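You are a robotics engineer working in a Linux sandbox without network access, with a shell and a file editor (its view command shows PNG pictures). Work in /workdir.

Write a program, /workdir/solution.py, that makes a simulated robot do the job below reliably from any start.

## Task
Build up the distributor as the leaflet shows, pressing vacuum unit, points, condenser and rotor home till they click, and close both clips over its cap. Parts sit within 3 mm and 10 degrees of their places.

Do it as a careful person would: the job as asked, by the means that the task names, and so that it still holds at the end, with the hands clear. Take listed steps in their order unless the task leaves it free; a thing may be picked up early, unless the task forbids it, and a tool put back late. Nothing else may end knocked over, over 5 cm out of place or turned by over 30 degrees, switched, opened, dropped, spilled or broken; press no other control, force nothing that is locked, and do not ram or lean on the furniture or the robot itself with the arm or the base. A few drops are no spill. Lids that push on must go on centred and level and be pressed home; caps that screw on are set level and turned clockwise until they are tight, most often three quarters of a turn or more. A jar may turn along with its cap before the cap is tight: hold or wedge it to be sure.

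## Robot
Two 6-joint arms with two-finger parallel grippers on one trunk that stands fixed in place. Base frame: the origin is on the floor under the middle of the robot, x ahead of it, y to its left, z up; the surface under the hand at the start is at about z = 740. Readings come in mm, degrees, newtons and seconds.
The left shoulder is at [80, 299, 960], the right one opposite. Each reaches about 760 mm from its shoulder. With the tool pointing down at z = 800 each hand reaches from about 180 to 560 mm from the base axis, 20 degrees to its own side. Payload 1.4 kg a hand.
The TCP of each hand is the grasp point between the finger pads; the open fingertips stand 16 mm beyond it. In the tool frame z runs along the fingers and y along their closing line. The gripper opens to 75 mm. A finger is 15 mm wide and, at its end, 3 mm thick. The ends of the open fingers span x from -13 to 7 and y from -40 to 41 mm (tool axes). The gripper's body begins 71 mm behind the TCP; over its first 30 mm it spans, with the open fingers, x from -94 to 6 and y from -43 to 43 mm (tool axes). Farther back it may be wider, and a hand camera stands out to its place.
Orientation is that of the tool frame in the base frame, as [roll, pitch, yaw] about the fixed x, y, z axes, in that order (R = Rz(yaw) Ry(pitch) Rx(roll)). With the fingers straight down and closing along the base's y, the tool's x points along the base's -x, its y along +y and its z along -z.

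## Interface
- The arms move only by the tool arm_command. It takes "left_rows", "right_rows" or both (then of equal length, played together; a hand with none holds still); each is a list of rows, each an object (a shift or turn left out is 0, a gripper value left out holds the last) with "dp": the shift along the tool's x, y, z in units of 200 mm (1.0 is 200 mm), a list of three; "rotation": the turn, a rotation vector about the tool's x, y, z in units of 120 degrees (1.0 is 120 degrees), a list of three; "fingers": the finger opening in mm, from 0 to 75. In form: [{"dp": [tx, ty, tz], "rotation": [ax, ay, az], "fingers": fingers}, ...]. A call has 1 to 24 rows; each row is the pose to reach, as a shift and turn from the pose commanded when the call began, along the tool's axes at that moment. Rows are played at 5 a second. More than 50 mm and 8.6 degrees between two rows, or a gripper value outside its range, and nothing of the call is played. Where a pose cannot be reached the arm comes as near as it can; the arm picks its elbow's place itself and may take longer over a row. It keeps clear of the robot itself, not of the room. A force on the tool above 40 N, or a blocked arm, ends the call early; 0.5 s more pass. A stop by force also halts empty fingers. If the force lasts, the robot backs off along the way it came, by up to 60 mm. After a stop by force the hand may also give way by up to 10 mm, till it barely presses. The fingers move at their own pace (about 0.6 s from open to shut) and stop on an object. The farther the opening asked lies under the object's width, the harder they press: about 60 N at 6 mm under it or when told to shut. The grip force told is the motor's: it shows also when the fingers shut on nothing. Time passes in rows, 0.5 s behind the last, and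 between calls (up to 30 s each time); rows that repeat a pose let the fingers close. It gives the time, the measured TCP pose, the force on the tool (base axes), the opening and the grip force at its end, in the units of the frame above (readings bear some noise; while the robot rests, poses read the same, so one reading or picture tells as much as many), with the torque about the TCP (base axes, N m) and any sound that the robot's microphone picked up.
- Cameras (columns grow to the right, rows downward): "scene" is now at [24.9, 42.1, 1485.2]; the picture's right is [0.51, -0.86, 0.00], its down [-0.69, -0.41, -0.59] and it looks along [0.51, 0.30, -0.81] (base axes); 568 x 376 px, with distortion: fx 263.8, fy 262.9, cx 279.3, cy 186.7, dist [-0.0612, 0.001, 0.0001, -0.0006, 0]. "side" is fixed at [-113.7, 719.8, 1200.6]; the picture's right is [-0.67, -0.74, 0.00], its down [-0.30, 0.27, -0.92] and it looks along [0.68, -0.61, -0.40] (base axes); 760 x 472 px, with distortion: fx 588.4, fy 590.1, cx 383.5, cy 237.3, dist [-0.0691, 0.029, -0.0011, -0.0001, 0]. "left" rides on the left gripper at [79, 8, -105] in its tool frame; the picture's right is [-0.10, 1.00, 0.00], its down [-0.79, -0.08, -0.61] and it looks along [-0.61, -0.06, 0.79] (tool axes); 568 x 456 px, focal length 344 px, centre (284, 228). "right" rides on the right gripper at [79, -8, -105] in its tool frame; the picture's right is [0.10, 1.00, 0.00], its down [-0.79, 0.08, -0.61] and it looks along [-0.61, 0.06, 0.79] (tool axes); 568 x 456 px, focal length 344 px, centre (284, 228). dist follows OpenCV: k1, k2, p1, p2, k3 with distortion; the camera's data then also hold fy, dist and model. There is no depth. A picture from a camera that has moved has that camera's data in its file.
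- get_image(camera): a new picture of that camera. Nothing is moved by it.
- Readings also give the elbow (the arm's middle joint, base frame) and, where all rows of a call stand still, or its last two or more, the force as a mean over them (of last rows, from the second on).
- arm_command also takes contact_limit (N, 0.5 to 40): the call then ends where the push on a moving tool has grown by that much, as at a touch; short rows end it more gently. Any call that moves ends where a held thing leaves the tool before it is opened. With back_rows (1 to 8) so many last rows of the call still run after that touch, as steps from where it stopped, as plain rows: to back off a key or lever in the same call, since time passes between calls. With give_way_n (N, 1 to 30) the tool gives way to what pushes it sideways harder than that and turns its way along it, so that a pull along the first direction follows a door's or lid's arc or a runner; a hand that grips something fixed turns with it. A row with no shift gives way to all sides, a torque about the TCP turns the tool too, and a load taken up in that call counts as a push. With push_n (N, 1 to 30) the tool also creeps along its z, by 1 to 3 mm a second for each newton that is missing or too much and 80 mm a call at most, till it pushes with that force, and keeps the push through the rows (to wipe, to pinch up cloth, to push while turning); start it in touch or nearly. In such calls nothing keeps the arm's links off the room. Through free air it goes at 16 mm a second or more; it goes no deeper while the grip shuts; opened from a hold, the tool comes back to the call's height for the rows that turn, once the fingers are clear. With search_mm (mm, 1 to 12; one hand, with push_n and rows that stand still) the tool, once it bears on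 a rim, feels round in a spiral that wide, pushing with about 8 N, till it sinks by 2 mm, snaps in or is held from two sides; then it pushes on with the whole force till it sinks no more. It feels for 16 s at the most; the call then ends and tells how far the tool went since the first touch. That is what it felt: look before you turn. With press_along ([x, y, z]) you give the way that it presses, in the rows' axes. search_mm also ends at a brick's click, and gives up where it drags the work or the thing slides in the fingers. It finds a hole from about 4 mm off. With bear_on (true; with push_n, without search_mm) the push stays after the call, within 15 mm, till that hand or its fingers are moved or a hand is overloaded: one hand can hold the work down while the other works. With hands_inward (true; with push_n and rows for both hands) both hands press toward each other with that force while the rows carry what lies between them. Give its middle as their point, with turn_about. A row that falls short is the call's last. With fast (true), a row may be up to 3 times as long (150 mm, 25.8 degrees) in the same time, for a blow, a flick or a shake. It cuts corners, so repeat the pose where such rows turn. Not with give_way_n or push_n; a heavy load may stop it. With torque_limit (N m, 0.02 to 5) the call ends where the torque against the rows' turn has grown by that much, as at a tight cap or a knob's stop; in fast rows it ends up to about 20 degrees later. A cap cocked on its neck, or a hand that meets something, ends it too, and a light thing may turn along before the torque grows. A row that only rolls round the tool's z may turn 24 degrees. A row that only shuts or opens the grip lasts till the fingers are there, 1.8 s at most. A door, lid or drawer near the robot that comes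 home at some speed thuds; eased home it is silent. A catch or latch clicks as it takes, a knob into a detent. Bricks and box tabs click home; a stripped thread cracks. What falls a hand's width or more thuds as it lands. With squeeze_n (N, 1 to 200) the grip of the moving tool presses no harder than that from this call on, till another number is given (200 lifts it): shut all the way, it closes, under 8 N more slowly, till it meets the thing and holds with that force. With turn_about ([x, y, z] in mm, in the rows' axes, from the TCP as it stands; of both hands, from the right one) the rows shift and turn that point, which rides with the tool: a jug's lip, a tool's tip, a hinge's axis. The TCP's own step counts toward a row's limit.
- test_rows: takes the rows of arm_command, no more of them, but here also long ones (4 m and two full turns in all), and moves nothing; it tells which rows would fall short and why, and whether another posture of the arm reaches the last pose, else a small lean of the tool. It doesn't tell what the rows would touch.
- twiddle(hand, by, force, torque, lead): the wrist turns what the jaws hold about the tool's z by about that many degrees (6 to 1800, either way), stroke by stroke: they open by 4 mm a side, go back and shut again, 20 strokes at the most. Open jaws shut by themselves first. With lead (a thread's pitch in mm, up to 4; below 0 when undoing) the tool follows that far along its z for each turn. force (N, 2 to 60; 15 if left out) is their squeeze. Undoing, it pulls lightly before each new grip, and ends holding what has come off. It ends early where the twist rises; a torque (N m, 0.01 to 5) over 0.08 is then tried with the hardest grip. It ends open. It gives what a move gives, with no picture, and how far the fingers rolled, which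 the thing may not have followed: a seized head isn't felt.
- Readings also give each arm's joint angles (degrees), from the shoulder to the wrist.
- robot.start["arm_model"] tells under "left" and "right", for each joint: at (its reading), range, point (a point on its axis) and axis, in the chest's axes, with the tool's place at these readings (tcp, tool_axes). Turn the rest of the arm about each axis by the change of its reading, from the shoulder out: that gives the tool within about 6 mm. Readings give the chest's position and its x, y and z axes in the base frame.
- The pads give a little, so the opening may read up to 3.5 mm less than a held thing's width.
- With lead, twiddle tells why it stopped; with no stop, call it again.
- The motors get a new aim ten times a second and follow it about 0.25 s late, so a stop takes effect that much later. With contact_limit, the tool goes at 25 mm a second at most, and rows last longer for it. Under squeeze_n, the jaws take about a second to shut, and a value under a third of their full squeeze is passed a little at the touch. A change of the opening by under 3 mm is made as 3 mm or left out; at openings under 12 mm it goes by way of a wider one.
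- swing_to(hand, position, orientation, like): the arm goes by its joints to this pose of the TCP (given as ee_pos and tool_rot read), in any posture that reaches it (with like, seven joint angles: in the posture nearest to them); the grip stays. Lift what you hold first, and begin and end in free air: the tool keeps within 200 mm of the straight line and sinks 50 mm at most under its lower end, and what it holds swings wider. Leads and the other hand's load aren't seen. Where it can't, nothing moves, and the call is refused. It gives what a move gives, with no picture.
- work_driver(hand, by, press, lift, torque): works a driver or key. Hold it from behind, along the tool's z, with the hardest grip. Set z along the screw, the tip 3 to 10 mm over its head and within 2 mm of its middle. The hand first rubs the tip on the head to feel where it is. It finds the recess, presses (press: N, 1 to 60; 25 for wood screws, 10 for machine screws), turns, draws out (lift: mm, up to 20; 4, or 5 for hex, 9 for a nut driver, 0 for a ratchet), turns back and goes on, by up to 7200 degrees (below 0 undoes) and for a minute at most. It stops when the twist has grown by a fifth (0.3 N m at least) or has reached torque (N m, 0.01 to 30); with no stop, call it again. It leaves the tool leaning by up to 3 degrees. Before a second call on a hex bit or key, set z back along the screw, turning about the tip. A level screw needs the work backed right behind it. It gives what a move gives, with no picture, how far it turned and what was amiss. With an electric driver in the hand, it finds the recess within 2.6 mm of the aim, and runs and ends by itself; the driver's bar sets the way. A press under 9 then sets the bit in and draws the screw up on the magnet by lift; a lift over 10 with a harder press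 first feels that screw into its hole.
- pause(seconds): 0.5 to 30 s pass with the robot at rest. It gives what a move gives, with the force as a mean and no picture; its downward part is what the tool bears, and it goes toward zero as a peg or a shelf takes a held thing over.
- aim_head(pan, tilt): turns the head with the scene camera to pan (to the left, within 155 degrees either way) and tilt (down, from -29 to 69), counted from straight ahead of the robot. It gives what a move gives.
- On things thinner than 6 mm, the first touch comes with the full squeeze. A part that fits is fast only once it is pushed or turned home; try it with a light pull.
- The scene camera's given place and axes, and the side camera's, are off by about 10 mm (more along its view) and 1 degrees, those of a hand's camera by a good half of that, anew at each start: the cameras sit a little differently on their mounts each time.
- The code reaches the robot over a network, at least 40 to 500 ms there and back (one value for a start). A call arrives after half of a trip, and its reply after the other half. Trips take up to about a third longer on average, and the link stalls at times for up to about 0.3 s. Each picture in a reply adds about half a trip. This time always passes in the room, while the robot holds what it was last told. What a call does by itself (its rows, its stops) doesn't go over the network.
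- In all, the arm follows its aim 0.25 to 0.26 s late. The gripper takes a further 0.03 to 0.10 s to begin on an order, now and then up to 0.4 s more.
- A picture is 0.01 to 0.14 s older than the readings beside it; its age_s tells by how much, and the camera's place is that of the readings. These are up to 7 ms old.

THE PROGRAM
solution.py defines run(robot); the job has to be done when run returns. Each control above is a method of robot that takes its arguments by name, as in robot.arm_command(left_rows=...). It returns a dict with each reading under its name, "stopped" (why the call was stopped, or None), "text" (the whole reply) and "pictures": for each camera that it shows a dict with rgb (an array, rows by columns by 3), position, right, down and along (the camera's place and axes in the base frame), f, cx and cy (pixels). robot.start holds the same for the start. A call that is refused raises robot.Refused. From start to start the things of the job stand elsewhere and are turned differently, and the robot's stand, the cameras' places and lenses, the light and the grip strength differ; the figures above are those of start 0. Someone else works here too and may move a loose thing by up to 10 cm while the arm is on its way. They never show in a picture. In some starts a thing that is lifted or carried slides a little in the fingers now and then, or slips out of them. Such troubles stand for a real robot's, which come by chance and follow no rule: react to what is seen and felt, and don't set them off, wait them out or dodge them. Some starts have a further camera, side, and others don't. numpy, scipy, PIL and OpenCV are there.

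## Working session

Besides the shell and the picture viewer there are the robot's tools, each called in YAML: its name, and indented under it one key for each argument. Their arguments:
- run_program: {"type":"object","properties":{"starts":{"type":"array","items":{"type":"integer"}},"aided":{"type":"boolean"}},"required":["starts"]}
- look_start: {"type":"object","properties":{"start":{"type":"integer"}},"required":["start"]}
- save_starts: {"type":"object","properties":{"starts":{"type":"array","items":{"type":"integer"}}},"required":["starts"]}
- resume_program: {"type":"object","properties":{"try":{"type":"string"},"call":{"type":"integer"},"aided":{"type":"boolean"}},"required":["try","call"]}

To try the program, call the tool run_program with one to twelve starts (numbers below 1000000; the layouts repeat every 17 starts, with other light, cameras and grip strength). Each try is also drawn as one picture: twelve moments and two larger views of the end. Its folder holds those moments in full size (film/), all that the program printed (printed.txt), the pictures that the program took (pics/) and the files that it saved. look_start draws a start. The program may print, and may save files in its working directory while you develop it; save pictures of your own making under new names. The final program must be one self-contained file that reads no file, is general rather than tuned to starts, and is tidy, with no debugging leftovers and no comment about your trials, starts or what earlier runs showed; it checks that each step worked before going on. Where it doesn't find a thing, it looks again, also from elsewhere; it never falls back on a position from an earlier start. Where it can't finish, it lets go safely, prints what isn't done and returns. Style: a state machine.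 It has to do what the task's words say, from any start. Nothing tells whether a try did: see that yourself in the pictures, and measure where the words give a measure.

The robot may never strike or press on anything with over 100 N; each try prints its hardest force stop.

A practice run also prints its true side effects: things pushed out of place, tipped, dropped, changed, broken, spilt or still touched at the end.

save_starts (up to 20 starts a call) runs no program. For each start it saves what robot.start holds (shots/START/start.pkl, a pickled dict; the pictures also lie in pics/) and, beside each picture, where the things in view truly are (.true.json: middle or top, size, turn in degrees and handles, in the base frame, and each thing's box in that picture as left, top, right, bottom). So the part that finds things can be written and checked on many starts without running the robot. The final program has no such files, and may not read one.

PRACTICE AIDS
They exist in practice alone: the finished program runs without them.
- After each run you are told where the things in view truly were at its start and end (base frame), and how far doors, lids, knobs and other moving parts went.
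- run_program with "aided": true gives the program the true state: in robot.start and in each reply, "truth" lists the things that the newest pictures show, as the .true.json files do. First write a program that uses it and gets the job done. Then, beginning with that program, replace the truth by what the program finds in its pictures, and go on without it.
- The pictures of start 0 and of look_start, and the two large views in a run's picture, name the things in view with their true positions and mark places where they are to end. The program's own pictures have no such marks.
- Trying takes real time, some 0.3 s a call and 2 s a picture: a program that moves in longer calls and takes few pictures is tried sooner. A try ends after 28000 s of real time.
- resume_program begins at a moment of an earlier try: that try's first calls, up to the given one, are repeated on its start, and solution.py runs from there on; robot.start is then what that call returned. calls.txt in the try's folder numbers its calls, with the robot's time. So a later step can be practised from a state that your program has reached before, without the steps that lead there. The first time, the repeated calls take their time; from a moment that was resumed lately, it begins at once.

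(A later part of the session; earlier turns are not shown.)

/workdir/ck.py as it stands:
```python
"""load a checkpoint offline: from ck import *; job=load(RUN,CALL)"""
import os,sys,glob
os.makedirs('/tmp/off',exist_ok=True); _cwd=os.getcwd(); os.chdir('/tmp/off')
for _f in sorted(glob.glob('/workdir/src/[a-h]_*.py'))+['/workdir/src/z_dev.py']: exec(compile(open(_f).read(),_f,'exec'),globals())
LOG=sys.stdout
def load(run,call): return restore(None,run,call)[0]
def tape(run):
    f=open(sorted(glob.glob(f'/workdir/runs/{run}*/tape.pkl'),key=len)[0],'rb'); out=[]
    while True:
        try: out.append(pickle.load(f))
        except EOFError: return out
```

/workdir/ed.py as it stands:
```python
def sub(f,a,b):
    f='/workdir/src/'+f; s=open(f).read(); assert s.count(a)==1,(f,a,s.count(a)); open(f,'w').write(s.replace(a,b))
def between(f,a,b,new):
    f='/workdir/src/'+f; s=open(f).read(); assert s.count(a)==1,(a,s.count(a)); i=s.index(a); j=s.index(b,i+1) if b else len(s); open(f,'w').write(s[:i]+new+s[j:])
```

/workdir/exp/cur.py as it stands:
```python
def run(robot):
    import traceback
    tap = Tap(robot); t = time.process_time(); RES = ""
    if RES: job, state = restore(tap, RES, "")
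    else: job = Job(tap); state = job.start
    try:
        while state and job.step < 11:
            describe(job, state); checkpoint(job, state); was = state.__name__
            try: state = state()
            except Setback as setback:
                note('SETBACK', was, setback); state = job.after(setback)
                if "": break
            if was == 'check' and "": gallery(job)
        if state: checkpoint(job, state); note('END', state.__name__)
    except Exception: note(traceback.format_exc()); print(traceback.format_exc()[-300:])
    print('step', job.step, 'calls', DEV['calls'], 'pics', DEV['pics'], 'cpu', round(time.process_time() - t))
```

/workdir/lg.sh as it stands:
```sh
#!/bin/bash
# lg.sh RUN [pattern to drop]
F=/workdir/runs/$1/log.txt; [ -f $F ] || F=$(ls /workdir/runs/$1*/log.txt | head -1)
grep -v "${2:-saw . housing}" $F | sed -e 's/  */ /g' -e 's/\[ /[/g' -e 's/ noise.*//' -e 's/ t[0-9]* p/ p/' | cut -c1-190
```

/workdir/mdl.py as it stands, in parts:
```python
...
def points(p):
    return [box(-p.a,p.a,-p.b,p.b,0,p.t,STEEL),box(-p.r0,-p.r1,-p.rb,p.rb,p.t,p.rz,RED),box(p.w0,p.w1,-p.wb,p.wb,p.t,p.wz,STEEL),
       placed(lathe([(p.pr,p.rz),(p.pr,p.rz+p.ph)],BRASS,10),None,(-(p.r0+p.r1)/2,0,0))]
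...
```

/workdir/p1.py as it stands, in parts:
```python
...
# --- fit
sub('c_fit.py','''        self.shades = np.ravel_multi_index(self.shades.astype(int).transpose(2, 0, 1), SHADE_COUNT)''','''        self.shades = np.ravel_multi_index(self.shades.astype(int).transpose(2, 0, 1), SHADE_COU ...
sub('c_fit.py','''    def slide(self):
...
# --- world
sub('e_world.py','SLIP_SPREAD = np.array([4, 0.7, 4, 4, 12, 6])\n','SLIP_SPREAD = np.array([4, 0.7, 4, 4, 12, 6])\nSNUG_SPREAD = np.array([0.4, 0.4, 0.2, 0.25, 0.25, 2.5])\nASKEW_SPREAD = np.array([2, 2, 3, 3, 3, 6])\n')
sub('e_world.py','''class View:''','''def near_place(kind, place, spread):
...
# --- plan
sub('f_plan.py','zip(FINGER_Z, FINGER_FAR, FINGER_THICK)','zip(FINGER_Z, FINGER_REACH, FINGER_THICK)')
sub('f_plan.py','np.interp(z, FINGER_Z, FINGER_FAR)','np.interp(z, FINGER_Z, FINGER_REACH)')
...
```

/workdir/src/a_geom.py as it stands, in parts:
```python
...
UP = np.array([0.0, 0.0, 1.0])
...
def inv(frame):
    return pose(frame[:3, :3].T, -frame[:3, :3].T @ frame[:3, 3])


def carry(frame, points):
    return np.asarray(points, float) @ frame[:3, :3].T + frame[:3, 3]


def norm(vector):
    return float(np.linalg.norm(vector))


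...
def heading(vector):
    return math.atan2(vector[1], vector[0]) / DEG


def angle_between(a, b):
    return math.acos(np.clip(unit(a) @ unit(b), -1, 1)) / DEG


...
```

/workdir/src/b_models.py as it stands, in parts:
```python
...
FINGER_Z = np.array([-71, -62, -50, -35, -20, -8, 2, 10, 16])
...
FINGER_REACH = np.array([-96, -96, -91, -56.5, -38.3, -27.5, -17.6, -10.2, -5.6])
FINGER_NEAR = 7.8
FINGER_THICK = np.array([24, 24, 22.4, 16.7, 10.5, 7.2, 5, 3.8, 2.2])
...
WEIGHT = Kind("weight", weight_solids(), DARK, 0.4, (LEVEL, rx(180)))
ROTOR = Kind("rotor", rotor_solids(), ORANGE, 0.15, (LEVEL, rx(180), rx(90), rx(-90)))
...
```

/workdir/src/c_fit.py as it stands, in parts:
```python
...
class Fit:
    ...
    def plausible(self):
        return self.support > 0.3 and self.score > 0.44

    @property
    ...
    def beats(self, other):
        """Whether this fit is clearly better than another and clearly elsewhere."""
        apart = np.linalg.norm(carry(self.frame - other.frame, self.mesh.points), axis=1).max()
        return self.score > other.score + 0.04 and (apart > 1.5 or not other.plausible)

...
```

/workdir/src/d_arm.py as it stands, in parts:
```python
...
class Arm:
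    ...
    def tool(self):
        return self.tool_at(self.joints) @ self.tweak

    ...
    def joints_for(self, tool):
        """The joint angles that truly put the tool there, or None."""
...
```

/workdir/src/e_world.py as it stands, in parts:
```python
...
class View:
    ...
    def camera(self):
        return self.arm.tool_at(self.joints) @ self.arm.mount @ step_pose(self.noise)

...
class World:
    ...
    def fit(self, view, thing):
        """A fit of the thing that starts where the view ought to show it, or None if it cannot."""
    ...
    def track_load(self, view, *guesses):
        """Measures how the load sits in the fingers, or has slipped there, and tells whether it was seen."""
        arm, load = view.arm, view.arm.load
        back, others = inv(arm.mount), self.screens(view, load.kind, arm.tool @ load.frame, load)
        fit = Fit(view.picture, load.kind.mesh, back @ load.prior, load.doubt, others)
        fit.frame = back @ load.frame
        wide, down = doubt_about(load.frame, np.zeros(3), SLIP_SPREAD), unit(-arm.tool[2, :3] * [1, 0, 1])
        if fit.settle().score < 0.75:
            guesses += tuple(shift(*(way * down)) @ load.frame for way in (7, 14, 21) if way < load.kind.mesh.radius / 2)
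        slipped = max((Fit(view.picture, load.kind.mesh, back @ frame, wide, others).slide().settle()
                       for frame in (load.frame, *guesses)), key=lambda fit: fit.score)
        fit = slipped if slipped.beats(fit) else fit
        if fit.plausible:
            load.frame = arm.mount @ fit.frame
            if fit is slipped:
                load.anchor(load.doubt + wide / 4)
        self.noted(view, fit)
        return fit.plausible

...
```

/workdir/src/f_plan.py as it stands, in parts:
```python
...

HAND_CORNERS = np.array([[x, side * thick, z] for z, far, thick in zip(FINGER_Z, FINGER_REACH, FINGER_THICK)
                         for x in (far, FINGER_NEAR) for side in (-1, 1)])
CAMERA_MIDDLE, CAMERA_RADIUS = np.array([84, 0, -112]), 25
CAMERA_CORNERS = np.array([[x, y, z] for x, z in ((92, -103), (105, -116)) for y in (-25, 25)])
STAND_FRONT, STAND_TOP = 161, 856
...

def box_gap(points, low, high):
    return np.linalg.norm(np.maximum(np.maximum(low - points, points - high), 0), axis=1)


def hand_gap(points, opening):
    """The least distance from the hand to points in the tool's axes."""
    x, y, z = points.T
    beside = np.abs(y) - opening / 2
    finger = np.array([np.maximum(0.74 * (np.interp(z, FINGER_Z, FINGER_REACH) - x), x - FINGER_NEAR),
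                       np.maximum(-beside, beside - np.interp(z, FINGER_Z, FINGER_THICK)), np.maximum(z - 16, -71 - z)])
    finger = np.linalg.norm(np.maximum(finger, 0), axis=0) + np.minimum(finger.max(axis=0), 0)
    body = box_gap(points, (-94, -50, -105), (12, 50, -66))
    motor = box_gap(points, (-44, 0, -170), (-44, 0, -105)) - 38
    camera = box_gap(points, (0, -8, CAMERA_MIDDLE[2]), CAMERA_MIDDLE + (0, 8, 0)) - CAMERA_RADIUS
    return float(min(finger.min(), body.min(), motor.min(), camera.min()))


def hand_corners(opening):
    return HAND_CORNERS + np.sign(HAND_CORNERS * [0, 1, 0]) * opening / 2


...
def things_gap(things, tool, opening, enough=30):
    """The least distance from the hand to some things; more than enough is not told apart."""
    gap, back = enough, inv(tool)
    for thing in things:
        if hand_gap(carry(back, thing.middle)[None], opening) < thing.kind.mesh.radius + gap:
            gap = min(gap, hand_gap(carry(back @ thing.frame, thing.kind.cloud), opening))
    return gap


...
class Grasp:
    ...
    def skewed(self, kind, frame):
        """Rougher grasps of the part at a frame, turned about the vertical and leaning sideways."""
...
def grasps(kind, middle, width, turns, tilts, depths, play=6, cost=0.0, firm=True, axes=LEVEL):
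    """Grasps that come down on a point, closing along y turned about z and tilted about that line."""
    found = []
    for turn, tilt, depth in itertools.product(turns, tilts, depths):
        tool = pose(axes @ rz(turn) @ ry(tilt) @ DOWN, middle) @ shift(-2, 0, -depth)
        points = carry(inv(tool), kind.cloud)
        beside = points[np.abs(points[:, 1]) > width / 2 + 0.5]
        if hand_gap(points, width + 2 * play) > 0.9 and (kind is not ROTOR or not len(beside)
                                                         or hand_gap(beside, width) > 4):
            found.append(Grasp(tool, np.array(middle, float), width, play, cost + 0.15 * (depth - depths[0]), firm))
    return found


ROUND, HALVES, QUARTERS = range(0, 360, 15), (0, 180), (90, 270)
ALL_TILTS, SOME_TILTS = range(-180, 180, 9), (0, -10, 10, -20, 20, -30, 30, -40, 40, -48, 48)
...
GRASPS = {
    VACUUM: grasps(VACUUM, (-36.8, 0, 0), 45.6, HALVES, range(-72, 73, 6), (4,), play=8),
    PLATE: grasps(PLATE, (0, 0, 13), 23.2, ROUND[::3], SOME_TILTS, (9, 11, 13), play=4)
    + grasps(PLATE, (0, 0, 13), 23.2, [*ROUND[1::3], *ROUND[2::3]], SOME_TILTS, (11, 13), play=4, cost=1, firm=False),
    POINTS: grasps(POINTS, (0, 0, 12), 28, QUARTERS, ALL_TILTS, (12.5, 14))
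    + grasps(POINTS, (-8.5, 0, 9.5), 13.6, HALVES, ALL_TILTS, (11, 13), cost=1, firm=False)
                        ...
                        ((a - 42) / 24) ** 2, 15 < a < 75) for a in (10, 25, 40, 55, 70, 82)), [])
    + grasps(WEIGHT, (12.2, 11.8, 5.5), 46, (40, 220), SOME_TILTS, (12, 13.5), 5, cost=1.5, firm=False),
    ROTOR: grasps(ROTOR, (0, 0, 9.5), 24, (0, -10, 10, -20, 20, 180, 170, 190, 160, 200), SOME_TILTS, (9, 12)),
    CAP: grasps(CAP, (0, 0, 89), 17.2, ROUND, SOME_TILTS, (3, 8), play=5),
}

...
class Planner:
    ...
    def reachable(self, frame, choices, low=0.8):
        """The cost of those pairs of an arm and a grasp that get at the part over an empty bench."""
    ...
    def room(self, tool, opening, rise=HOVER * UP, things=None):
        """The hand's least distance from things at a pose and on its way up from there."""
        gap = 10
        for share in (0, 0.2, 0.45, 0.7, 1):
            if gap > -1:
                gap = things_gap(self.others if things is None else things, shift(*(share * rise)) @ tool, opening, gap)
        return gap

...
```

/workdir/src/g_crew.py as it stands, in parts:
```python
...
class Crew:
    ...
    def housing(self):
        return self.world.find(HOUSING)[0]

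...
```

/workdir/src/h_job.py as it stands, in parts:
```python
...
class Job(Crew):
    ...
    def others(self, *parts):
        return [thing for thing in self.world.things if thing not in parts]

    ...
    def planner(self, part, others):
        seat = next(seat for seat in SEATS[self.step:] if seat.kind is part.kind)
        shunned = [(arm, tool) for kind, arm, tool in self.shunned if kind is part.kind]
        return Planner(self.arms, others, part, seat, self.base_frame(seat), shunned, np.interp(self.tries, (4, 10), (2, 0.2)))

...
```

```bash
cd /workdir && cat > t45.py <<'E'
from ck import *
def tr(r,name):
    t=r.get('truth',[]); t=t.get('things',[]) if isinstance(t,dict) else t
    return [(x['centre'],x.get('yaw'),x.get('tilt')) for x in t if name in x['name']]
run,arm,name,a,b=sys.argv[1:6]; T=tape(run)
for i in range(int(a),min(int(b)+1,len(T))):
    n,k,r=T[i]; print(i,n[:3],len(k.get(arm+'_rows',[])),r.get('t'),r.get(arm+'_ee_pos'),r.get(arm+'_opening'),r.get('heard'),tr(r,name))
E
python3 t45.py 041_start26 left plate 94 102; python3 t45.py 041_start24 left points 108 116;  python3 t45.py 041_start24 left points 148 156; python3 t45.py 041_start24 left conden 226 234; python3 t45.py 041_start32 left rotor 440 456;  python3 t45.py 041_start32 left rotor 500 510
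```

```text
94 arm 5 224.1 [346.3, 269.8, 759.5] 31.4 None [([343.0, 273.0, 749.0], -172.0, 0)]
95 arm 4 225.5 [346.5, 269.9, 759.5] 31.4 None [([343.0, 273.0, 749.0], -172.0, 0)]
96 arm 4 226.9 [346.5, 269.5, 759.6] 31.4 None [([343.0, 273.0, 749.0], -172.0, 0)]
97 arm 4 228.5 [345.9, 270.2, 759.6] 22.3 None [([342.0, 273.0, 749.0], -172.0, 0)]
98 arm 9 230.8 [344.6, 269.8, 771.3] 22.3 None [([341.0, 273.0, 760.0], -172.0, 0)]
99 arm 5 232.1 [344.0, 270.3, 800.2] 0.0 None [([341.0, 273.0, 749.0], -174.0, 0)]
100 arm 4 233.5 [344.0, 270.1, 799.9] 0.0 None [([341.0, 273.0, 749.0], -174.0, 0)]
101 arm 4 235.1 [344.0, 270.0, 799.9] 30.9 None [([341.0, 273.0, 749.0], -174.0, 0)]
102 arm 8 237.2 [342.9, 269.3, 783.7] 30.9 None [([341.0, 273.0, 749.0], -174.0, 0)]
108 arm 5 285.9 [453.5, 554.7, 757.8] 39.6 None [([450.0, 552.0, 747.0], -164.0, 90)]
109 arm 4 287.9 [454.0, 554.7, 757.5] 26.8 None [([450.0, 554.0, 747.0], 14.0, 90)]
110 arm 9 290.6 [452.4, 553.5, 766.6] 26.8 None [([448.0, 552.0, 755.0], 39.0, 91)]
111 arm 6 292.8 [450.9, 552.3, 793.6] 26.8 None [([447.0, 551.0, 783.0], 37.0, 91)]
112 get 0 None None None None [([447.0, 551.0, 783.0], 37.0, 91)]
113 arm 24 297.4 [442.0, 526.5, 791.0] 0.0 None [([440.0, 521.0, 747.0], -104.0, 90)]
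114 arm 4 299.2 [442.1, 526.1, 790.8] 0.0 None [([440.0, 521.0, 747.0], -104.0, 90)]
115 arm 4 301.2 [442.2, 525.7, 790.9] 40.0 None [([440.0, 521.0, 747.0], -104.0, 90)]
116 arm 8 303.8 [441.0, 524.8, 895.9] 40.0 None [([440.0, 521.0, 747.0], -104.0, 90)]
148 arm 4 380.8 [442.1, 522.6, 758.7] 39.8 None [([443.0, 518.0, 747.0], -45.0, 90)]
149 arm 4 382.8 [442.0, 522.1, 758.7] 27.0 None [([443.0, 518.0, 747.0], 16.0, 90)]
150 arm 9 385.6 [440.3, 521.8, 768.0] 27.0 None [([442.0, 517.0, 756.0], 24.0, 90)]
151 arm 6 387.8 [438.7, 520.6, 794.2] 27.0 None [([440.0, 516.0, 782.0], 29.0, 90)]
152 get 0 None None None None [([440.0, 516.0, 782.0], 29.0, 90)]
153 arm 24 392.3 [472.6, 403.9, 871.8] 0.0 thud [([438.0, 497.0, 748.0], -51.0, 0)]
154 arm 4 394.1 [472.6, 403.6, 871.6] 0.0 None [([438.0, 497.0, 748.0], -51.0, 0)]
155 arm 4 396.2 [472.6, 403.6, 871.6] 40.0 None [([438.0, 497.0, 748.0], -51.0, 0)]
156 arm 5 398.3 [471.2, 403.8, 893.5] 40.0 None [([438.0, 497.0, 748.0], -51.0, 0)]
226 arm 5 569.9 [344.3, 170.6, 758.8] 36.0 None [([345.0, 169.0, 748.0], -122.0, 0)]
227 arm 4 571.9 [343.9, 171.0, 757.3] 22.9 None [([344.0, 170.0, 748.0], -122.0, 0)]
228 arm 8 574.5 [342.4, 171.0, 769.6] 22.9 None [([343.0, 171.0, 760.0], -122.0, 0)]
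229 arm 5 576.4 [341.0, 172.6, 800.0] 22.9 None [([341.0, 172.0, 791.0], -122.0, 0)]
230 get 0 None None None None [([341.0, 172.0, 791.0], -122.0, 0)]
231 arm 24 579.5 [342.5, 176.3, 897.5] 0.0 thud [([284.0, 105.0, 748.0], 56.0, 90)]
232 arm 4 581.3 [342.3, 175.9, 897.5] 0.0 None [([284.0, 105.0, 748.0], 56.0, 90)]
233 arm 4 583.3 [342.1, 175.9, 897.5] 36.0 None [([284.0, 105.0, 748.0], 56.0, 90)]
234 swi 0 584.5 [342.1, 175.9, 897.5] 36.0 None [([284.0, 105.0, 748.0], 56.0, 90)]
440 get 0 None None None None [([512.0, 116.0, 868.0], -90.0, 0)]
441 arm 6 1131.2 [515.6, 124.2, 877.5] 23.0 None [([513.0, 116.0, 868.0], -90.0, 0)]
442 arm 22 1136.5 [514.3, 124.4, 875.5] 23.0 None [([513.0, 115.0, 868.0], -90.0, 1)]
443 arm 9 1139.3 [514.9, 125.3, 875.6] 23.0 None [([513.0, 115.0, 868.0], -90.0, 1)]
444 arm 14 1143.1 [514.3, 124.6, 875.5] 23.0 None [([512.0, 115.0, 868.0], -90.0, 0)]
445 arm 16 1147.3 [514.1, 124.9, 874.5] 23.0 snap [([512.0, 116.0, 867.0], -90.0, 1)]
446 arm 3 1148.8 [514.8, 124.9, 875.6] 23.0 None [([512.0, 116.0, 867.0], -90.0, 0)]
447 arm 4 1150.9 [515.0, 125.2, 875.8] 36.0 None [([513.0, 116.0, 867.0], -90.0, 0)]
448 arm 10 1153.9 [515.3, 126.2, 893.9] 36.0 None [([513.0, 116.0, 867.0], -90.0, 0)]
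449 arm 8 1156.5 [515.5, 125.0, 928.5] 36.0 None [([513.0, 116.0, 867.0], -90.0, 0)]
450 arm 24 1162.5 [247.8, 406.3, 991.7] 36.0 None [([513.0, 116.0, 867.0], -90.0, 0)]
451 arm 5 1164.5 [200.4, 420.3, 980.9] 36.0 None [([513.0, 116.0, 867.0], -90.0, 0)]
452 arm 0 1169.4 [199.9, 420.3, 981.1] 36.0 None [([513.0, 116.0, 867.0], -90.0, 0)]
453 get 0 None None None None [([513.0, 116.0, 867.0], -90.0, 0)]
454 arm 0 1178.7 [199.7, 420.2, 981.0] 36.0 None [([513.0, 116.0, 867.0], -90.0, 0)]
455 arm 0 1180.2 [199.7, 420.2, 981.0] 36.0 None [([513.0, 116.0, 867.0], -90.0, 0)]
456 arm 0 1182.2 [199.7, 420.2, 981.0] 36.0 None [([513.0, 116.0, 867.0], -90.0, 0)]
500 arm 6 1283.9 [510.3, 123.8, 916.1] 16.8 None [([513.0, 116.0, 867.0], -90.0, 0)]
501 arm 2 1285.3 [510.4, 124.0, 916.3] 16.8 None [([513.0, 116.0, 867.0], -90.0, 0)]
502 arm 2 1286.8 [510.4, 124.4, 916.2] 16.8 None [([513.0, 116.0, 867.0], -90.0, 0)]
503 arm 9 1289.6 [510.0, 124.7, 910.0] 16.8 None [([513.0, 116.0, 867.0], -90.0, 0)]
504 arm 20 1294.7 [510.4, 126.1, 909.1] 16.8 None [([513.0, 116.0, 867.0], -90.0, 0)]
505 get 0 None None None None [([513.0, 116.0, 867.0], -90.0, 0)]
506 arm 4 1297.7 [510.6, 126.3, 909.0] 16.8 None [([513.0, 116.0, 867.0], -90.0, 0)]
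507 arm 22 1303.1 [509.9, 126.2, 908.6] 16.8 None [([513.0, 116.0, 867.0], -90.0, 0)]
508 get 0 None None None None [([513.0, 116.0, 867.0], -90.0, 0)]
509 arm 4 1306.1 [509.6, 124.8, 909.6] 16.8 None [([513.0, 116.0, 867.0], -90.0, 0)]
510 arm 4 1308.2 [511.2, 124.2, 911.9] 26.8 None [([513.0, 116.0, 867.0], -90.0, 0)]
```

```bash
cd /workdir && ./lg.sh 041_start31 | grep -B5 -A6 "no longer" | cut -c1-150; cat > t46.py <<'E'
from ck import *
run,call,kind=sys.argv[1],int(sys.argv[2]),globals()[sys.argv[3]]
job=load(run,call); part=[t for t in job.loose if t.kind is kind][0]
H=inv(job.housing.frame)
print('part in housing frame',carry(H,part.middle),heading((H@part.frame)[:,0]), 'foot', carry(H,job.arms[1].foot), carry(H,job.arms[0].foot))
for t in job.world.things: print(' ',t.kind.name,carry(H,t.middle).round())
P=job.planner(part,job.others(part))
def parts(tool,opening):
    out={}
    for t in P.others:
        pts=carry(inv(tool)@t.frame,t.kind.cloud)
        g=hand_gap(pts,opening)
        if g<6:
            body = box_gap(pts, (-94, -50, -105), (12, 50, -66)).min(); motor=(box_gap(pts, (-44, 0, -170), (-44, 0, -105)) - 38).min(); cam=(box_gap(pts, (0, -8, CAMERA_MIDDLE[2]), CAMERA_MIDDLE + (0, 8, 0)) - CAMERA_RADIUS).min()
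            out[t.kind.name]=np.round([g,body,motor,cam],1)
    return out
def desc(g,F):
    T=H@F@g.tool; return f"w{g.width} dir{heading(T[:,2]):.0f} tilt{angle_between(T[:3,2],-UP):.0f} lean{T[2,1]:.2f} turn{heading(g.tool[:,1]):.0f}"
G=eval(sys.argv[4]) if len(sys.argv)>4 else GRASPS[kind]
ch=[(a,g) for a in job.arms for g in G]+[(a,s) for a in job.arms for g in G for s in g.skewed(kind,part.frame)]
c=P.reachable(part.frame,ch)
res=[(P.room(part.frame@g.tool,g.opening),cost,a,g) for (a,g),cost in c.items()]
for r,cost,a,g in sorted(res,key=lambda x:x[1]+(10-x[0])**2/6)[:8]: print(' ',a.name,f'room {r:.1f} cost {cost:.1f}',desc(g,part.frame),a.joints_for(part.frame@g.tool).round(), parts(part.frame@g.tool,g.opening))
E
python3 t46.py 041_start31 415 ROTOR
```

```text
[132 p33] glide [-1.9 0.1 -2.1] lag [-0. -0.5 -1.1 0.6 0.4 -0. ]
[133 p33] STATE check 
[134 p34] saw r plate 0.55 0.58 0.98 at [487.16 -321.51 823.07] miss [-0.56 -0.25 0.29 0.09 0.06 -1.06]
[134 p34] STATE choose 
[134 p34] STATE approach points right tilt -18/48 w28 cost 3.8 final False firm True shoved False from [443.55 -73.38 747. ] to [415. -159.17 742.69]
[138 p35] SETBACK approach the points is no longer where it was
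[138 p35] STATE recover 
[139 p35] STATE choose 
[139 p35] STATE seek 
[141 p36] saw r points 0.55 0.61 0.89 at [393.31 -140.97 747. ] miss [-0. 0.08 0. -0.02 -0. -0.01]
[141 p36] STATE choose 
[141 p36] STATE approach points right tilt -18/48 w28 cost 4.4 final False firm True shoved False from [393.31 -140.97 747. ] to [328.11 -243.04 742.9
--
[370 p86] saw r plate 0.56 0.30 0.24 at [487.31 -321.25 823.05] miss [-0.1 -0.29 -0.06 -0.03 0. -0.05]
[370 p86] saw r shaft 0.55 0.83 0.80 at [490.33 -324.59 820.84] miss [-0.34 0.77 0.14 0.02 0.09 -0.1 ]
[370 p86] saw r weight 0.67 0.97 0.98 at [492.29 -306.93 851.43] miss [0.26 0. 1.96 -0.47 1.45 -0.29]
[370 p86] STATE choose 
[370 p86] STATE approach weight right tilt -10/-10 w46 cost 5.2 final False firm False shoved False from [227.44 -449.1 744.3 ] to [333.96 -264.31 740
[374 p87] SETBACK approach the weight is no longer where it was
[374 p87] STATE recover 
[375 p87] STATE choose 
[375 p87] STATE seek 
[377 p88] NOT SEEN cap 0.17 0.38 1.00
[377 p88] saw r plate 0.31 0.51 0.40 at [487.31 -321.27 823.05] miss [-0.44 0.36 -0.01 0.02 0.04 0.03]
[379 p89] NOT SEEN cap 0.27 0.60 0.95Traceback (most recent call last):
  File "/workdir/t46.py", line 3, in <module>
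    job=load(run,call); part=[t for t in job.loose if t.kind is kind][0]
                             ~~~~~~~~~~~~~~~~~~~~~~~~~~~~~~~~~~~~~~~~^^^
IndexError: list index out of range
```

```bash
cd /workdir && ls runs/041_start31/ck | sort -n | tail -14 | tr '\n' ' '; python3 t46.py 041_start31 410 ROTOR 2>&1 | tail -22; python3 t46.py 041_start31 42 ROTOR | tail -8;  python3 t46.py 041_start31 42 ROTOR "grasps(ROTOR,(20,0,13),13.4,HALVES,range(-54,55,6),(11,13))+grasps(ROTOR,(9.2,0,12),42.5,QUARTERS,range(-54,55,6),(9,12))" | tail -8
```

```text
385.pkl 396.pkl 401.pkl 410.pkl 414.pkl 415.pkl 417.pkl 419.pkl 421.pkl 423.pkl 425.pkl 427.pkl 429.pkl 433.pkl part in housing frame [ 10.94 100.03   9.16] -9.020577754622133 foot [-326.47 -281.37   -0.57] [-743.55  149.96    0.25]
  housing [ 0. -0. 42.]
  clip [-0. 79. 71.]
  clip [ -0. -79.  71.]
  block [  74. -159.   20.]
  cap [  57. -243.   49.]
  rotor [ 11. 100.   9.]
  leaflet [245. -16. 132.]
  vacuum unit [-62.   0.  54.]
  plate [-5.  0. 83.]
  points [-0. 26. 86.]
  condenser [ -1. -25.  87.]
  shaft [-0.  0. 81.]
  weight [-11.  14. 110.]
  right room 0.4 cost 2.7 w24 dir-17 tilt31 lean-0.12 turn-110 [ 23.  58.  80.  34. 120. -92.] {}
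  right room -0.2 cost 1.2 w24 dir-29 tilt30 lean-0.00 turn-110 [ 23.  64.  69.  47. 120. -92.] {}
  right room 0.7 cost 4.3 w24 dir-6 tilt33 lean-0.24 turn-110 [ 23.  54.  89.  22. 120. -92.] {}
  right room 0.1 cost 2.3 w24 dir-10 tilt21 lean-0.12 turn-110 [ 20.  55.  82.  34. 109. -96.] {}
  right room 1.2 cost 5.9 w24 dir3 tilt36 lean-0.36 turn-110 [ 24.  51.  98.   9. 120. -92.] {}
  right room 0.4 cost 3.9 w24 dir5 tilt24 lean-0.24 turn-110 [ 20.  50.  92.  21. 109. -96.] {}
  right room 1.6 cost 7.6 w24 dir10 tilt40 lean-0.47 turn-110 [ 24.  49. 105.  -3. 120. -92.] {}
  right room -0.4 cost 2.3 w24 dir-17 tilt31 lean-0.12 turn-110 [ 23.  59.  80.  34. 120. -92.] {}
  right room 0.4 cost 2.7 w24 dir-17 tilt31 lean-0.12 turn-110 [ 23.  58.  80.  34. 120. -93.] {'vacuum unit': array([ 2.7,  2.7, 36.4, 74.2]), 'condenser': array([ 4.8, 43.8, 45.1, 76.1])}
  right room -0.2 cost 1.2 w24 dir-29 tilt30 lean-0.00 turn-110 [ 23.  64.  69.  46. 119. -93.] {'condenser': array([ 1.4, 42. , 43.6, 74.4])}
  right room 0.1 cost 2.3 w24 dir-10 tilt21 lean-0.12 turn-110 [ 20.  55.  82.  34. 109. -96.] {}
  right room 0.4 cost 3.9 w24 dir5 tilt24 lean-0.24 turn-110 [ 20.  51.  92.  21. 109. -96.] {}
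  right room -0.4 cost 2.3 w24 dir-17 tilt31 lean-0.12 turn-110 [ 23.  58.  80.  34. 120. -93.] {'vacuum unit': array([ 2.7,  2.7, 36.6, 74.8]), 'condenser': array([ 5.3, 43. , 44.4, 76. ])}
  right room -0.6 cost 1.8 w24 dir-10 tilt21 lean-0.12 turn-110 [ 20.  55.  82.  34. 109. -96.] {}
  right room 0.0 cost 3.8 w24 dir-6 tilt33 lean-0.24 turn-110 [ 23.  54.  89.  21. 120. -93.] {'vacuum unit': array([ 0. ,  0. , 32.2, 70.5])}
  right room 0.5 cost 5.5 w24 dir16 tilt29 lean-0.36 turn-110 [ 20.  47. 101.   9. 109. -96.] {'clip': array([ 5.3, 19.2, 49.6, 35.2]), 'vacuum unit': array([ 2.8,  2.8, 39.9, 80.4])}
  right room 7.6 cost 0.6 w42.5 dir81 tilt12 lean0.00 turn180 [  8.  61.  62.  46.  82. -38.] {}
  right room 7.9 cost 0.9 w42.5 dir81 tilt6 lean0.00 turn180 [  9.  67.  49.  57.  86. -37.] {}
  right room 8.9 cost 2.6 w42.5 dir-8 tilt7 lean-0.12 turn180 [ 12.  70.  44.  61.  95. -34.] {}
  right room 8.6 cost 3.3 w42.5 dir-9 tilt14 lean-0.24 turn180 [ 14.  66.  54.  52. 102. -33.] {}
  right room 6.6 cost 2.0 w42.5 dir32 tilt9 lean-0.12 turn180 [ 11.  62.  59.  48.  92. -36.] {}
  right room 8.7 cost 3.8 w42.5 dir-9 tilt14 lean-0.24 turn180 [ 14.  66.  55.  52. 102. -33.] {}
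  right room 5.5 cost 0.7 w42.5 dir81 tilt18 lean0.00 turn180 [  6.  55.  73.  36.  79. -38.] {'housing': array([ 5.5, 15.3, 43.9,  5.5])}
  right room 6.5 cost 2.2 w42.5 dir-8 tilt7 lean-0.12 turn180 [ 12.  71.  44.  60.  95. -34.] {}
```

```bash
cd /workdir && cp -r src src_bak3 && python3 - <<'E'
from ed import *
between('f_plan.py','def box_gap(','def hand_corners','''def box_gap(points, low, high):
    beyond = np.maximum(np.maximum(low - points, points - high), 0)
    return np.sqrt(np.einsum("...i,...i", beyond, beyond))


def hand_gaps(points, opening):
    """The distances from the hand to points in the tool's axes."""
    x, y, z = points.T
    beside = np.abs(y) - opening / 2
    finger = np.array([np.maximum(0.74 * (np.interp(z, FINGER_Z, FINGER_REACH) - x), x - FINGER_NEAR),
                       np.maximum(-beside, beside - np.interp(z, FINGER_Z, FINGER_THICK)), np.maximum(z - 16, -71 - z)])
    finger = np.linalg.norm(np.maximum(finger, 0), axis=0) + np.minimum(finger.max(axis=0), 0)
    return np.minimum(finger, (box_gap(points, HAND_LOW, HAND_HIGH) - HAND_ROUNDING).min(axis=0))


''')
sub('f_plan.py','''CAMERA_CORNERS =''','''HAND_LOW = np.array([[[-94, -50, -105]], [[-44, 0, -170]], [[0, -8, -112]]])
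HAND_HIGH = np.array([[[12, 50, -66]], [[-44, 0, -105]], [[84, 8, -112]]])
HAND_ROUNDING = np.array([[0], [38], [CAMERA_RADIUS]])
CAMERA_CORNERS =''')
sub('f_plan.py','''HAND_CORNERS = np''','''# The hand in the tool's axes: the corners of its fingers, and rounded boxes for its body, motor and camera.
HAND_CORNERS = np''')
sub('f_plan.py','''    for thing in things:
        if hand_gap(carry(back, thing.middle)[None], opening) < thing.kind.mesh.radius + gap:
            gap = min(gap, hand_gap(carry(back @ thing.frame, thing.kind.cloud), opening))
    return gap
''','''    for thing, apart in zip(things, hand_gaps(carry(back, np.reshape([t.middle for t in things], (-1, 3))), opening)):
        if apart < thing.kind.mesh.radius + gap:
            gap = min(gap, hand_gaps(carry(back @ thing.frame, thing.kind.cloud), opening).min())
    return gap
''')
sub('f_plan.py','''        if hand_gap(points, width + 2 * play) > 0.9 and (kind is not ROTOR or not len(beside)
                                                         or hand_gap(beside, width) > 4):
''','''        if hand_gaps(points, width + 2 * play).min() > 0.9 and (kind is not ROTOR or all(hand_gaps(beside, width) > 4)):
''')
sub('f_plan.py','''SOME_TILTS, (9, 12)),
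''','''SOME_TILTS, (9, 12))
    + grasps(ROTOR, (9.2, 0, 11), 42, QUARTERS, ALL_TILTS, (10, 13), cost=1.5, firm=False),
''')
sub('f_plan.py','''    + grasps(WEIGHT, (12.2, 11.8, 5.5), 46, (40, 220), SOME_TILTS, (12, 13.5), 5, cost=1.5, firm=False),''',
'''    + grasps(WEIGHT, (12.2, 11.8, 4.3), 46, (40, 220), ALL_TILTS, (12, 13.5, 15), 5, cost=1.5, firm=False),''')
sub('c_fit.py','''        return self.score > other.score + 0.04 and (apart > 1.5 or not other.plausible)''',
'''        return (self.score > other.score + 0.04 and self.shown > 0.6 * other.shown
                and (apart > 1.5 or not other.plausible))''')
sub('c_fit.py','''        return self.support > 0.3 and self.score > 0.44
''','''        return self.support > 0.3 and self.score > 0.44 and self.shown > 0.08
''')
sub('e_world.py','''                       for frame in (load.frame, *guesses)), key=lambda fit: fit.score)''','''                       for frame in (load.frame, *guesses)), key=lambda other: (other.beats(fit), other.score))''')
E
grep -n "hand_gap(" src/*.py; sed -i 's/hand_gap(pts,opening)/hand_gaps(pts,opening).min()/' t46.py; cat runs/04[01]_*/log.txt | grep " held " | sed -e 's/vacuum unit/vacuum/' | awk '{print $5,$8}' | python3 -c "
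import sys,collections,numpy as np
d=collections.defaultdict(list)
for l in sys.stdin: k,s=l.split(); d[k].append(float(s))
for k,v in d.items(): print(k,len(v),np.percentile(v,[0,2,5,25,50,75,100]).round(2))"; ./lg.sh 041_start33 | sed -n '/^\[10[0-9] /p' | tail -14;  ./lg.sh 041_start26 | grep -B8 -A8 "SETBACK grip the points"; python3 t46.py 041_start31 410 ROTOR 2>&1 | tail -8
```

```text
[100 p27] held plate 0.56 0.77 0.86 vs prior [-0.33 0.1 -0.74 0.44 0.22 1.26] open 22.5
[100 p27] STATE convey 
[100 p27] STATE line_up plate left tilt 0/0 w23.2 cost 0.1 final True firm True shoved False from [342.32 272.05 749.06] to [512.77 177.02 813.99]
[103 p28] held plate 0.50 0.73 0.86 vs prior [-0.49 -0.13 0.67 0.13 -0.9 0.14] open 22.5
[103 p28] SIGHT miss [1.13 2.23 33.35] rot [1.6 0.4 1.2] F [0. 0.4 -0.7] truth [([510.0, 177.0, 858.0], -89.0, 1)]
[104 p28] glide [0.5 0.4 -0.3] lag [-0.2 0.6 0.1 -0. -0.2 -0.2]
[105 p29] held plate 0.48 0.67 0.86 vs prior [-0.31 -0.39 -0.02 -0.19 -0.28 1.74] open 22.5
[105 p29] SIGHT miss [0.54 0.32 18.18] rot [-0.6 0.2 -1.6] F [0.1 -0.4 -1.2] truth [([509.0, 175.0, 841.0], -90.0, 1)]
[105 p29] STATE insert 
[106 p29] glide [-0.4 -0.2 -0.4] lag [0.2 -0.8 0.3 -0.3 0.4 0.1]
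[107 p29] glide [-0.4 0.1 1.2] lag [0.3 -0.9 0.7 -0.8 0.5 0.1]
[108 p29] glide [-0. -0.5 -0.1] lag [0.2 0.5 0.9 -0.9 0.3 0.3]
[109 p29] wiggle [-0.1 -0.5 1.9] -> [-1.4 0.6 -0.7] F [-3.7 0.6 -0.9]
[142 p34] saw l points 0.60 0.31 1.00 at [648.23 189.51 746.88] miss [0. 0.86 0. 0.09 -0. -0.05]
[142 p34] STATE grip 
[143 p34] glide [0.4 0.7 -0.3] lag [-0.3 0.5 0.2 -0.4 -0.4 -0.1]
[144 p35] saw l points 0.63 0.07 1.00 at [648.19 189.18 746.78] miss [0.98 1.37 0.1 -0.05 0.26 -0.05]
[145 p35] glide [2.2 0.5 4.4] lag [-0.2 0.9 -0.1 -0.2 -0.3 0.2]
[146 p35] glide [-0.3 0.3 0. ] lag [-0.2 1.1 -0.5 -0. -0.2 0.3]
[148 p35] glide [-0.8 0.3 -3.7] lag [-0.2 -1.2 0. 0.2 -0. 0.1]
[150 p36] held points 0.39 0.04 1.00 vs prior [10.66 0.14 9.06 -0.11 10.73 -0.21] open 27.0
[150 p36] SETBACK grip the points is not seen in the fingers
[150 p36] STATE recover 
[151 p36] STATE convey 
[151 p36] STATE set_down points left tilt 45/45 w28 cost 10.4 final False firm True shoved False from [648.19 189.18 746.78] to [338.59 193.45 747.38]
[154 p37] held points 0.58 0.83 0.99 vs prior [-0.56 0.02 0.53 0.24 -0.24 -0.25] open 27.0
[155 p37] glide [-0.9 -0.3 -2.2] lag [0.3 0.3 0.1 -0.4 0.4 -0.3]
[156 p37] glide [2.1 -0.8 2.2] lag [0.2 0.6 -0. -0.2 0.3 -0.1]
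[158 p37] glide [0.4 0.4 0.2] lag [0.2 -0.7 -0.2 0.2 0.1 -0.1]
[158 p37] STATE choose 
  right room 0.4 cost 2.7 w24 dir-17 tilt31 lean-0.12 turn-110 [ 23.  58.  80.  34. 120. -92.] {}
  right room -0.2 cost 1.2 w24 dir-29 tilt30 lean-0.00 turn-110 [ 23.  64.  69.  47. 120. -92.] {}
  right room 0.7 cost 4.3 w24 dir-6 tilt33 lean-0.24 turn-110 [ 23.  54.  89.  22. 120. -92.] {}
  right room 0.1 cost 2.3 w24 dir-10 tilt21 lean-0.12 turn-110 [ 20.  55.  82.  34. 109. -96.] {}
  right room 1.2 cost 5.9 w24 dir3 tilt36 lean-0.36 turn-110 [ 24.  51.  98.   9. 120. -92.] {}
  right room 0.4 cost 3.9 w24 dir5 tilt24 lean-0.24 turn-110 [ 20.  50.  92.  21. 109. -96.] {}
  right room 1.6 cost 7.6 w24 dir10 tilt40 lean-0.47 turn-110 [ 24.  49. 105.  -3. 120. -92.] {}
  right room -0.4 cost 2.3 w24 dir-17 tilt31 lean-0.12 turn-110 [ 23.  59.  80.  34. 120. -92.] {}Traceback (most recent call last):
  File "<string>", line 4, in <module>
    for l in sys.stdin: k,s=l.split(); d[k].append(float(s))
                                                   ~~~~~^^^
ValueError: could not convert string to float: 'arm'
```

```bash
cd /workdir; ls; wc -l src/*.py; cat mk.sh; cat build.sh
```

```text
__pycache__
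ba.py
ba0.pkl
ba1.pkl
build.sh
ck.py
crops.py
dev.py
ed.py
exp
fing.pkl
fm.py
g1.py
g2.py
house.pkl
house2.pkl
kfit.py
kin0.py
lag.py
lg.sh
maps.py
mdl.py
mk.sh
mont.py
p1.py
parts0.pkl
parts1.pkl
pics
plot.py
runs
sfm.py
shade.py
shots
sim.py
solution.py
src
src_bak1
src_bak2
src_bak3
st.sh
start0
t1.py
t10.py
t11.py
t12.py
t13.py
t14.py
t15.py
t16.py
t17.py
t18.py
t19.py
t2.py
t20.py
t21.py
t22.py
t23.py
t24.py
t25.py
t26.py
t27.py
t28.py
t29.py
t3.py
t30.py
t31.py
t4.py
t40.py
t41.py
t42.py
t43.py
t44.py
t45.py
t46.py
t5.py
t6.py
t7.py
t8.py
t9.py
tab.py
v
viz.py
   199 src/a_geom.py
   164 src/b_models.py
   327 src/c_fit.py
   278 src/d_arm.py
   345 src/e_world.py
   427 src/f_plan.py
   169 src/g_crew.py
   557 src/h_job.py
    86 src/kin0.py
   132 src/z_dev.py
  2684 total
#!/bin/bash
# usage: mk.sh UNTIL_STEP [RUN CALL]
cd /workdir; cat > exp/cur.py <<Q
def run(robot):
    import traceback
    tap = Tap(robot); t = time.process_time(); RES = "$2"
    if RES: job, state = restore(tap, RES, "$3")
    else: job = Job(tap); state = job.start
    try:
        while state and job.step < $1:
            describe(job, state); checkpoint(job, state); was = state.__name__
            try: state = state()
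            except Setback as setback:
                note('SETBACK', was, setback); state = job.after(setback)
                if "$STOP": break
            if was == 'check' and "$GALLERY": gallery(job)
        if state: checkpoint(job, state); note('END', state.__name__)
    except Exception: note(traceback.format_exc()); print(traceback.format_exc()[-300:])
    print('step', job.step, 'calls', DEV['calls'], 'pics', DEV['pics'], 'cpu', round(time.process_time() - t))
Q
./build.sh src/z_dev.py exp/cur.py
#!/bin/bash
# usage: build.sh [extra files]
cd /workdir; python3 - "$@" <<'P'
import sys,glob
fs=sorted(glob.glob('src/[a-h]_*.py'))+sys.argv[1:]
open('solution.py','w').write('\n\n'.join(open(f).read().strip('\n')+'\n' for f in fs))
P
python3 -m py_compile solution.py
```

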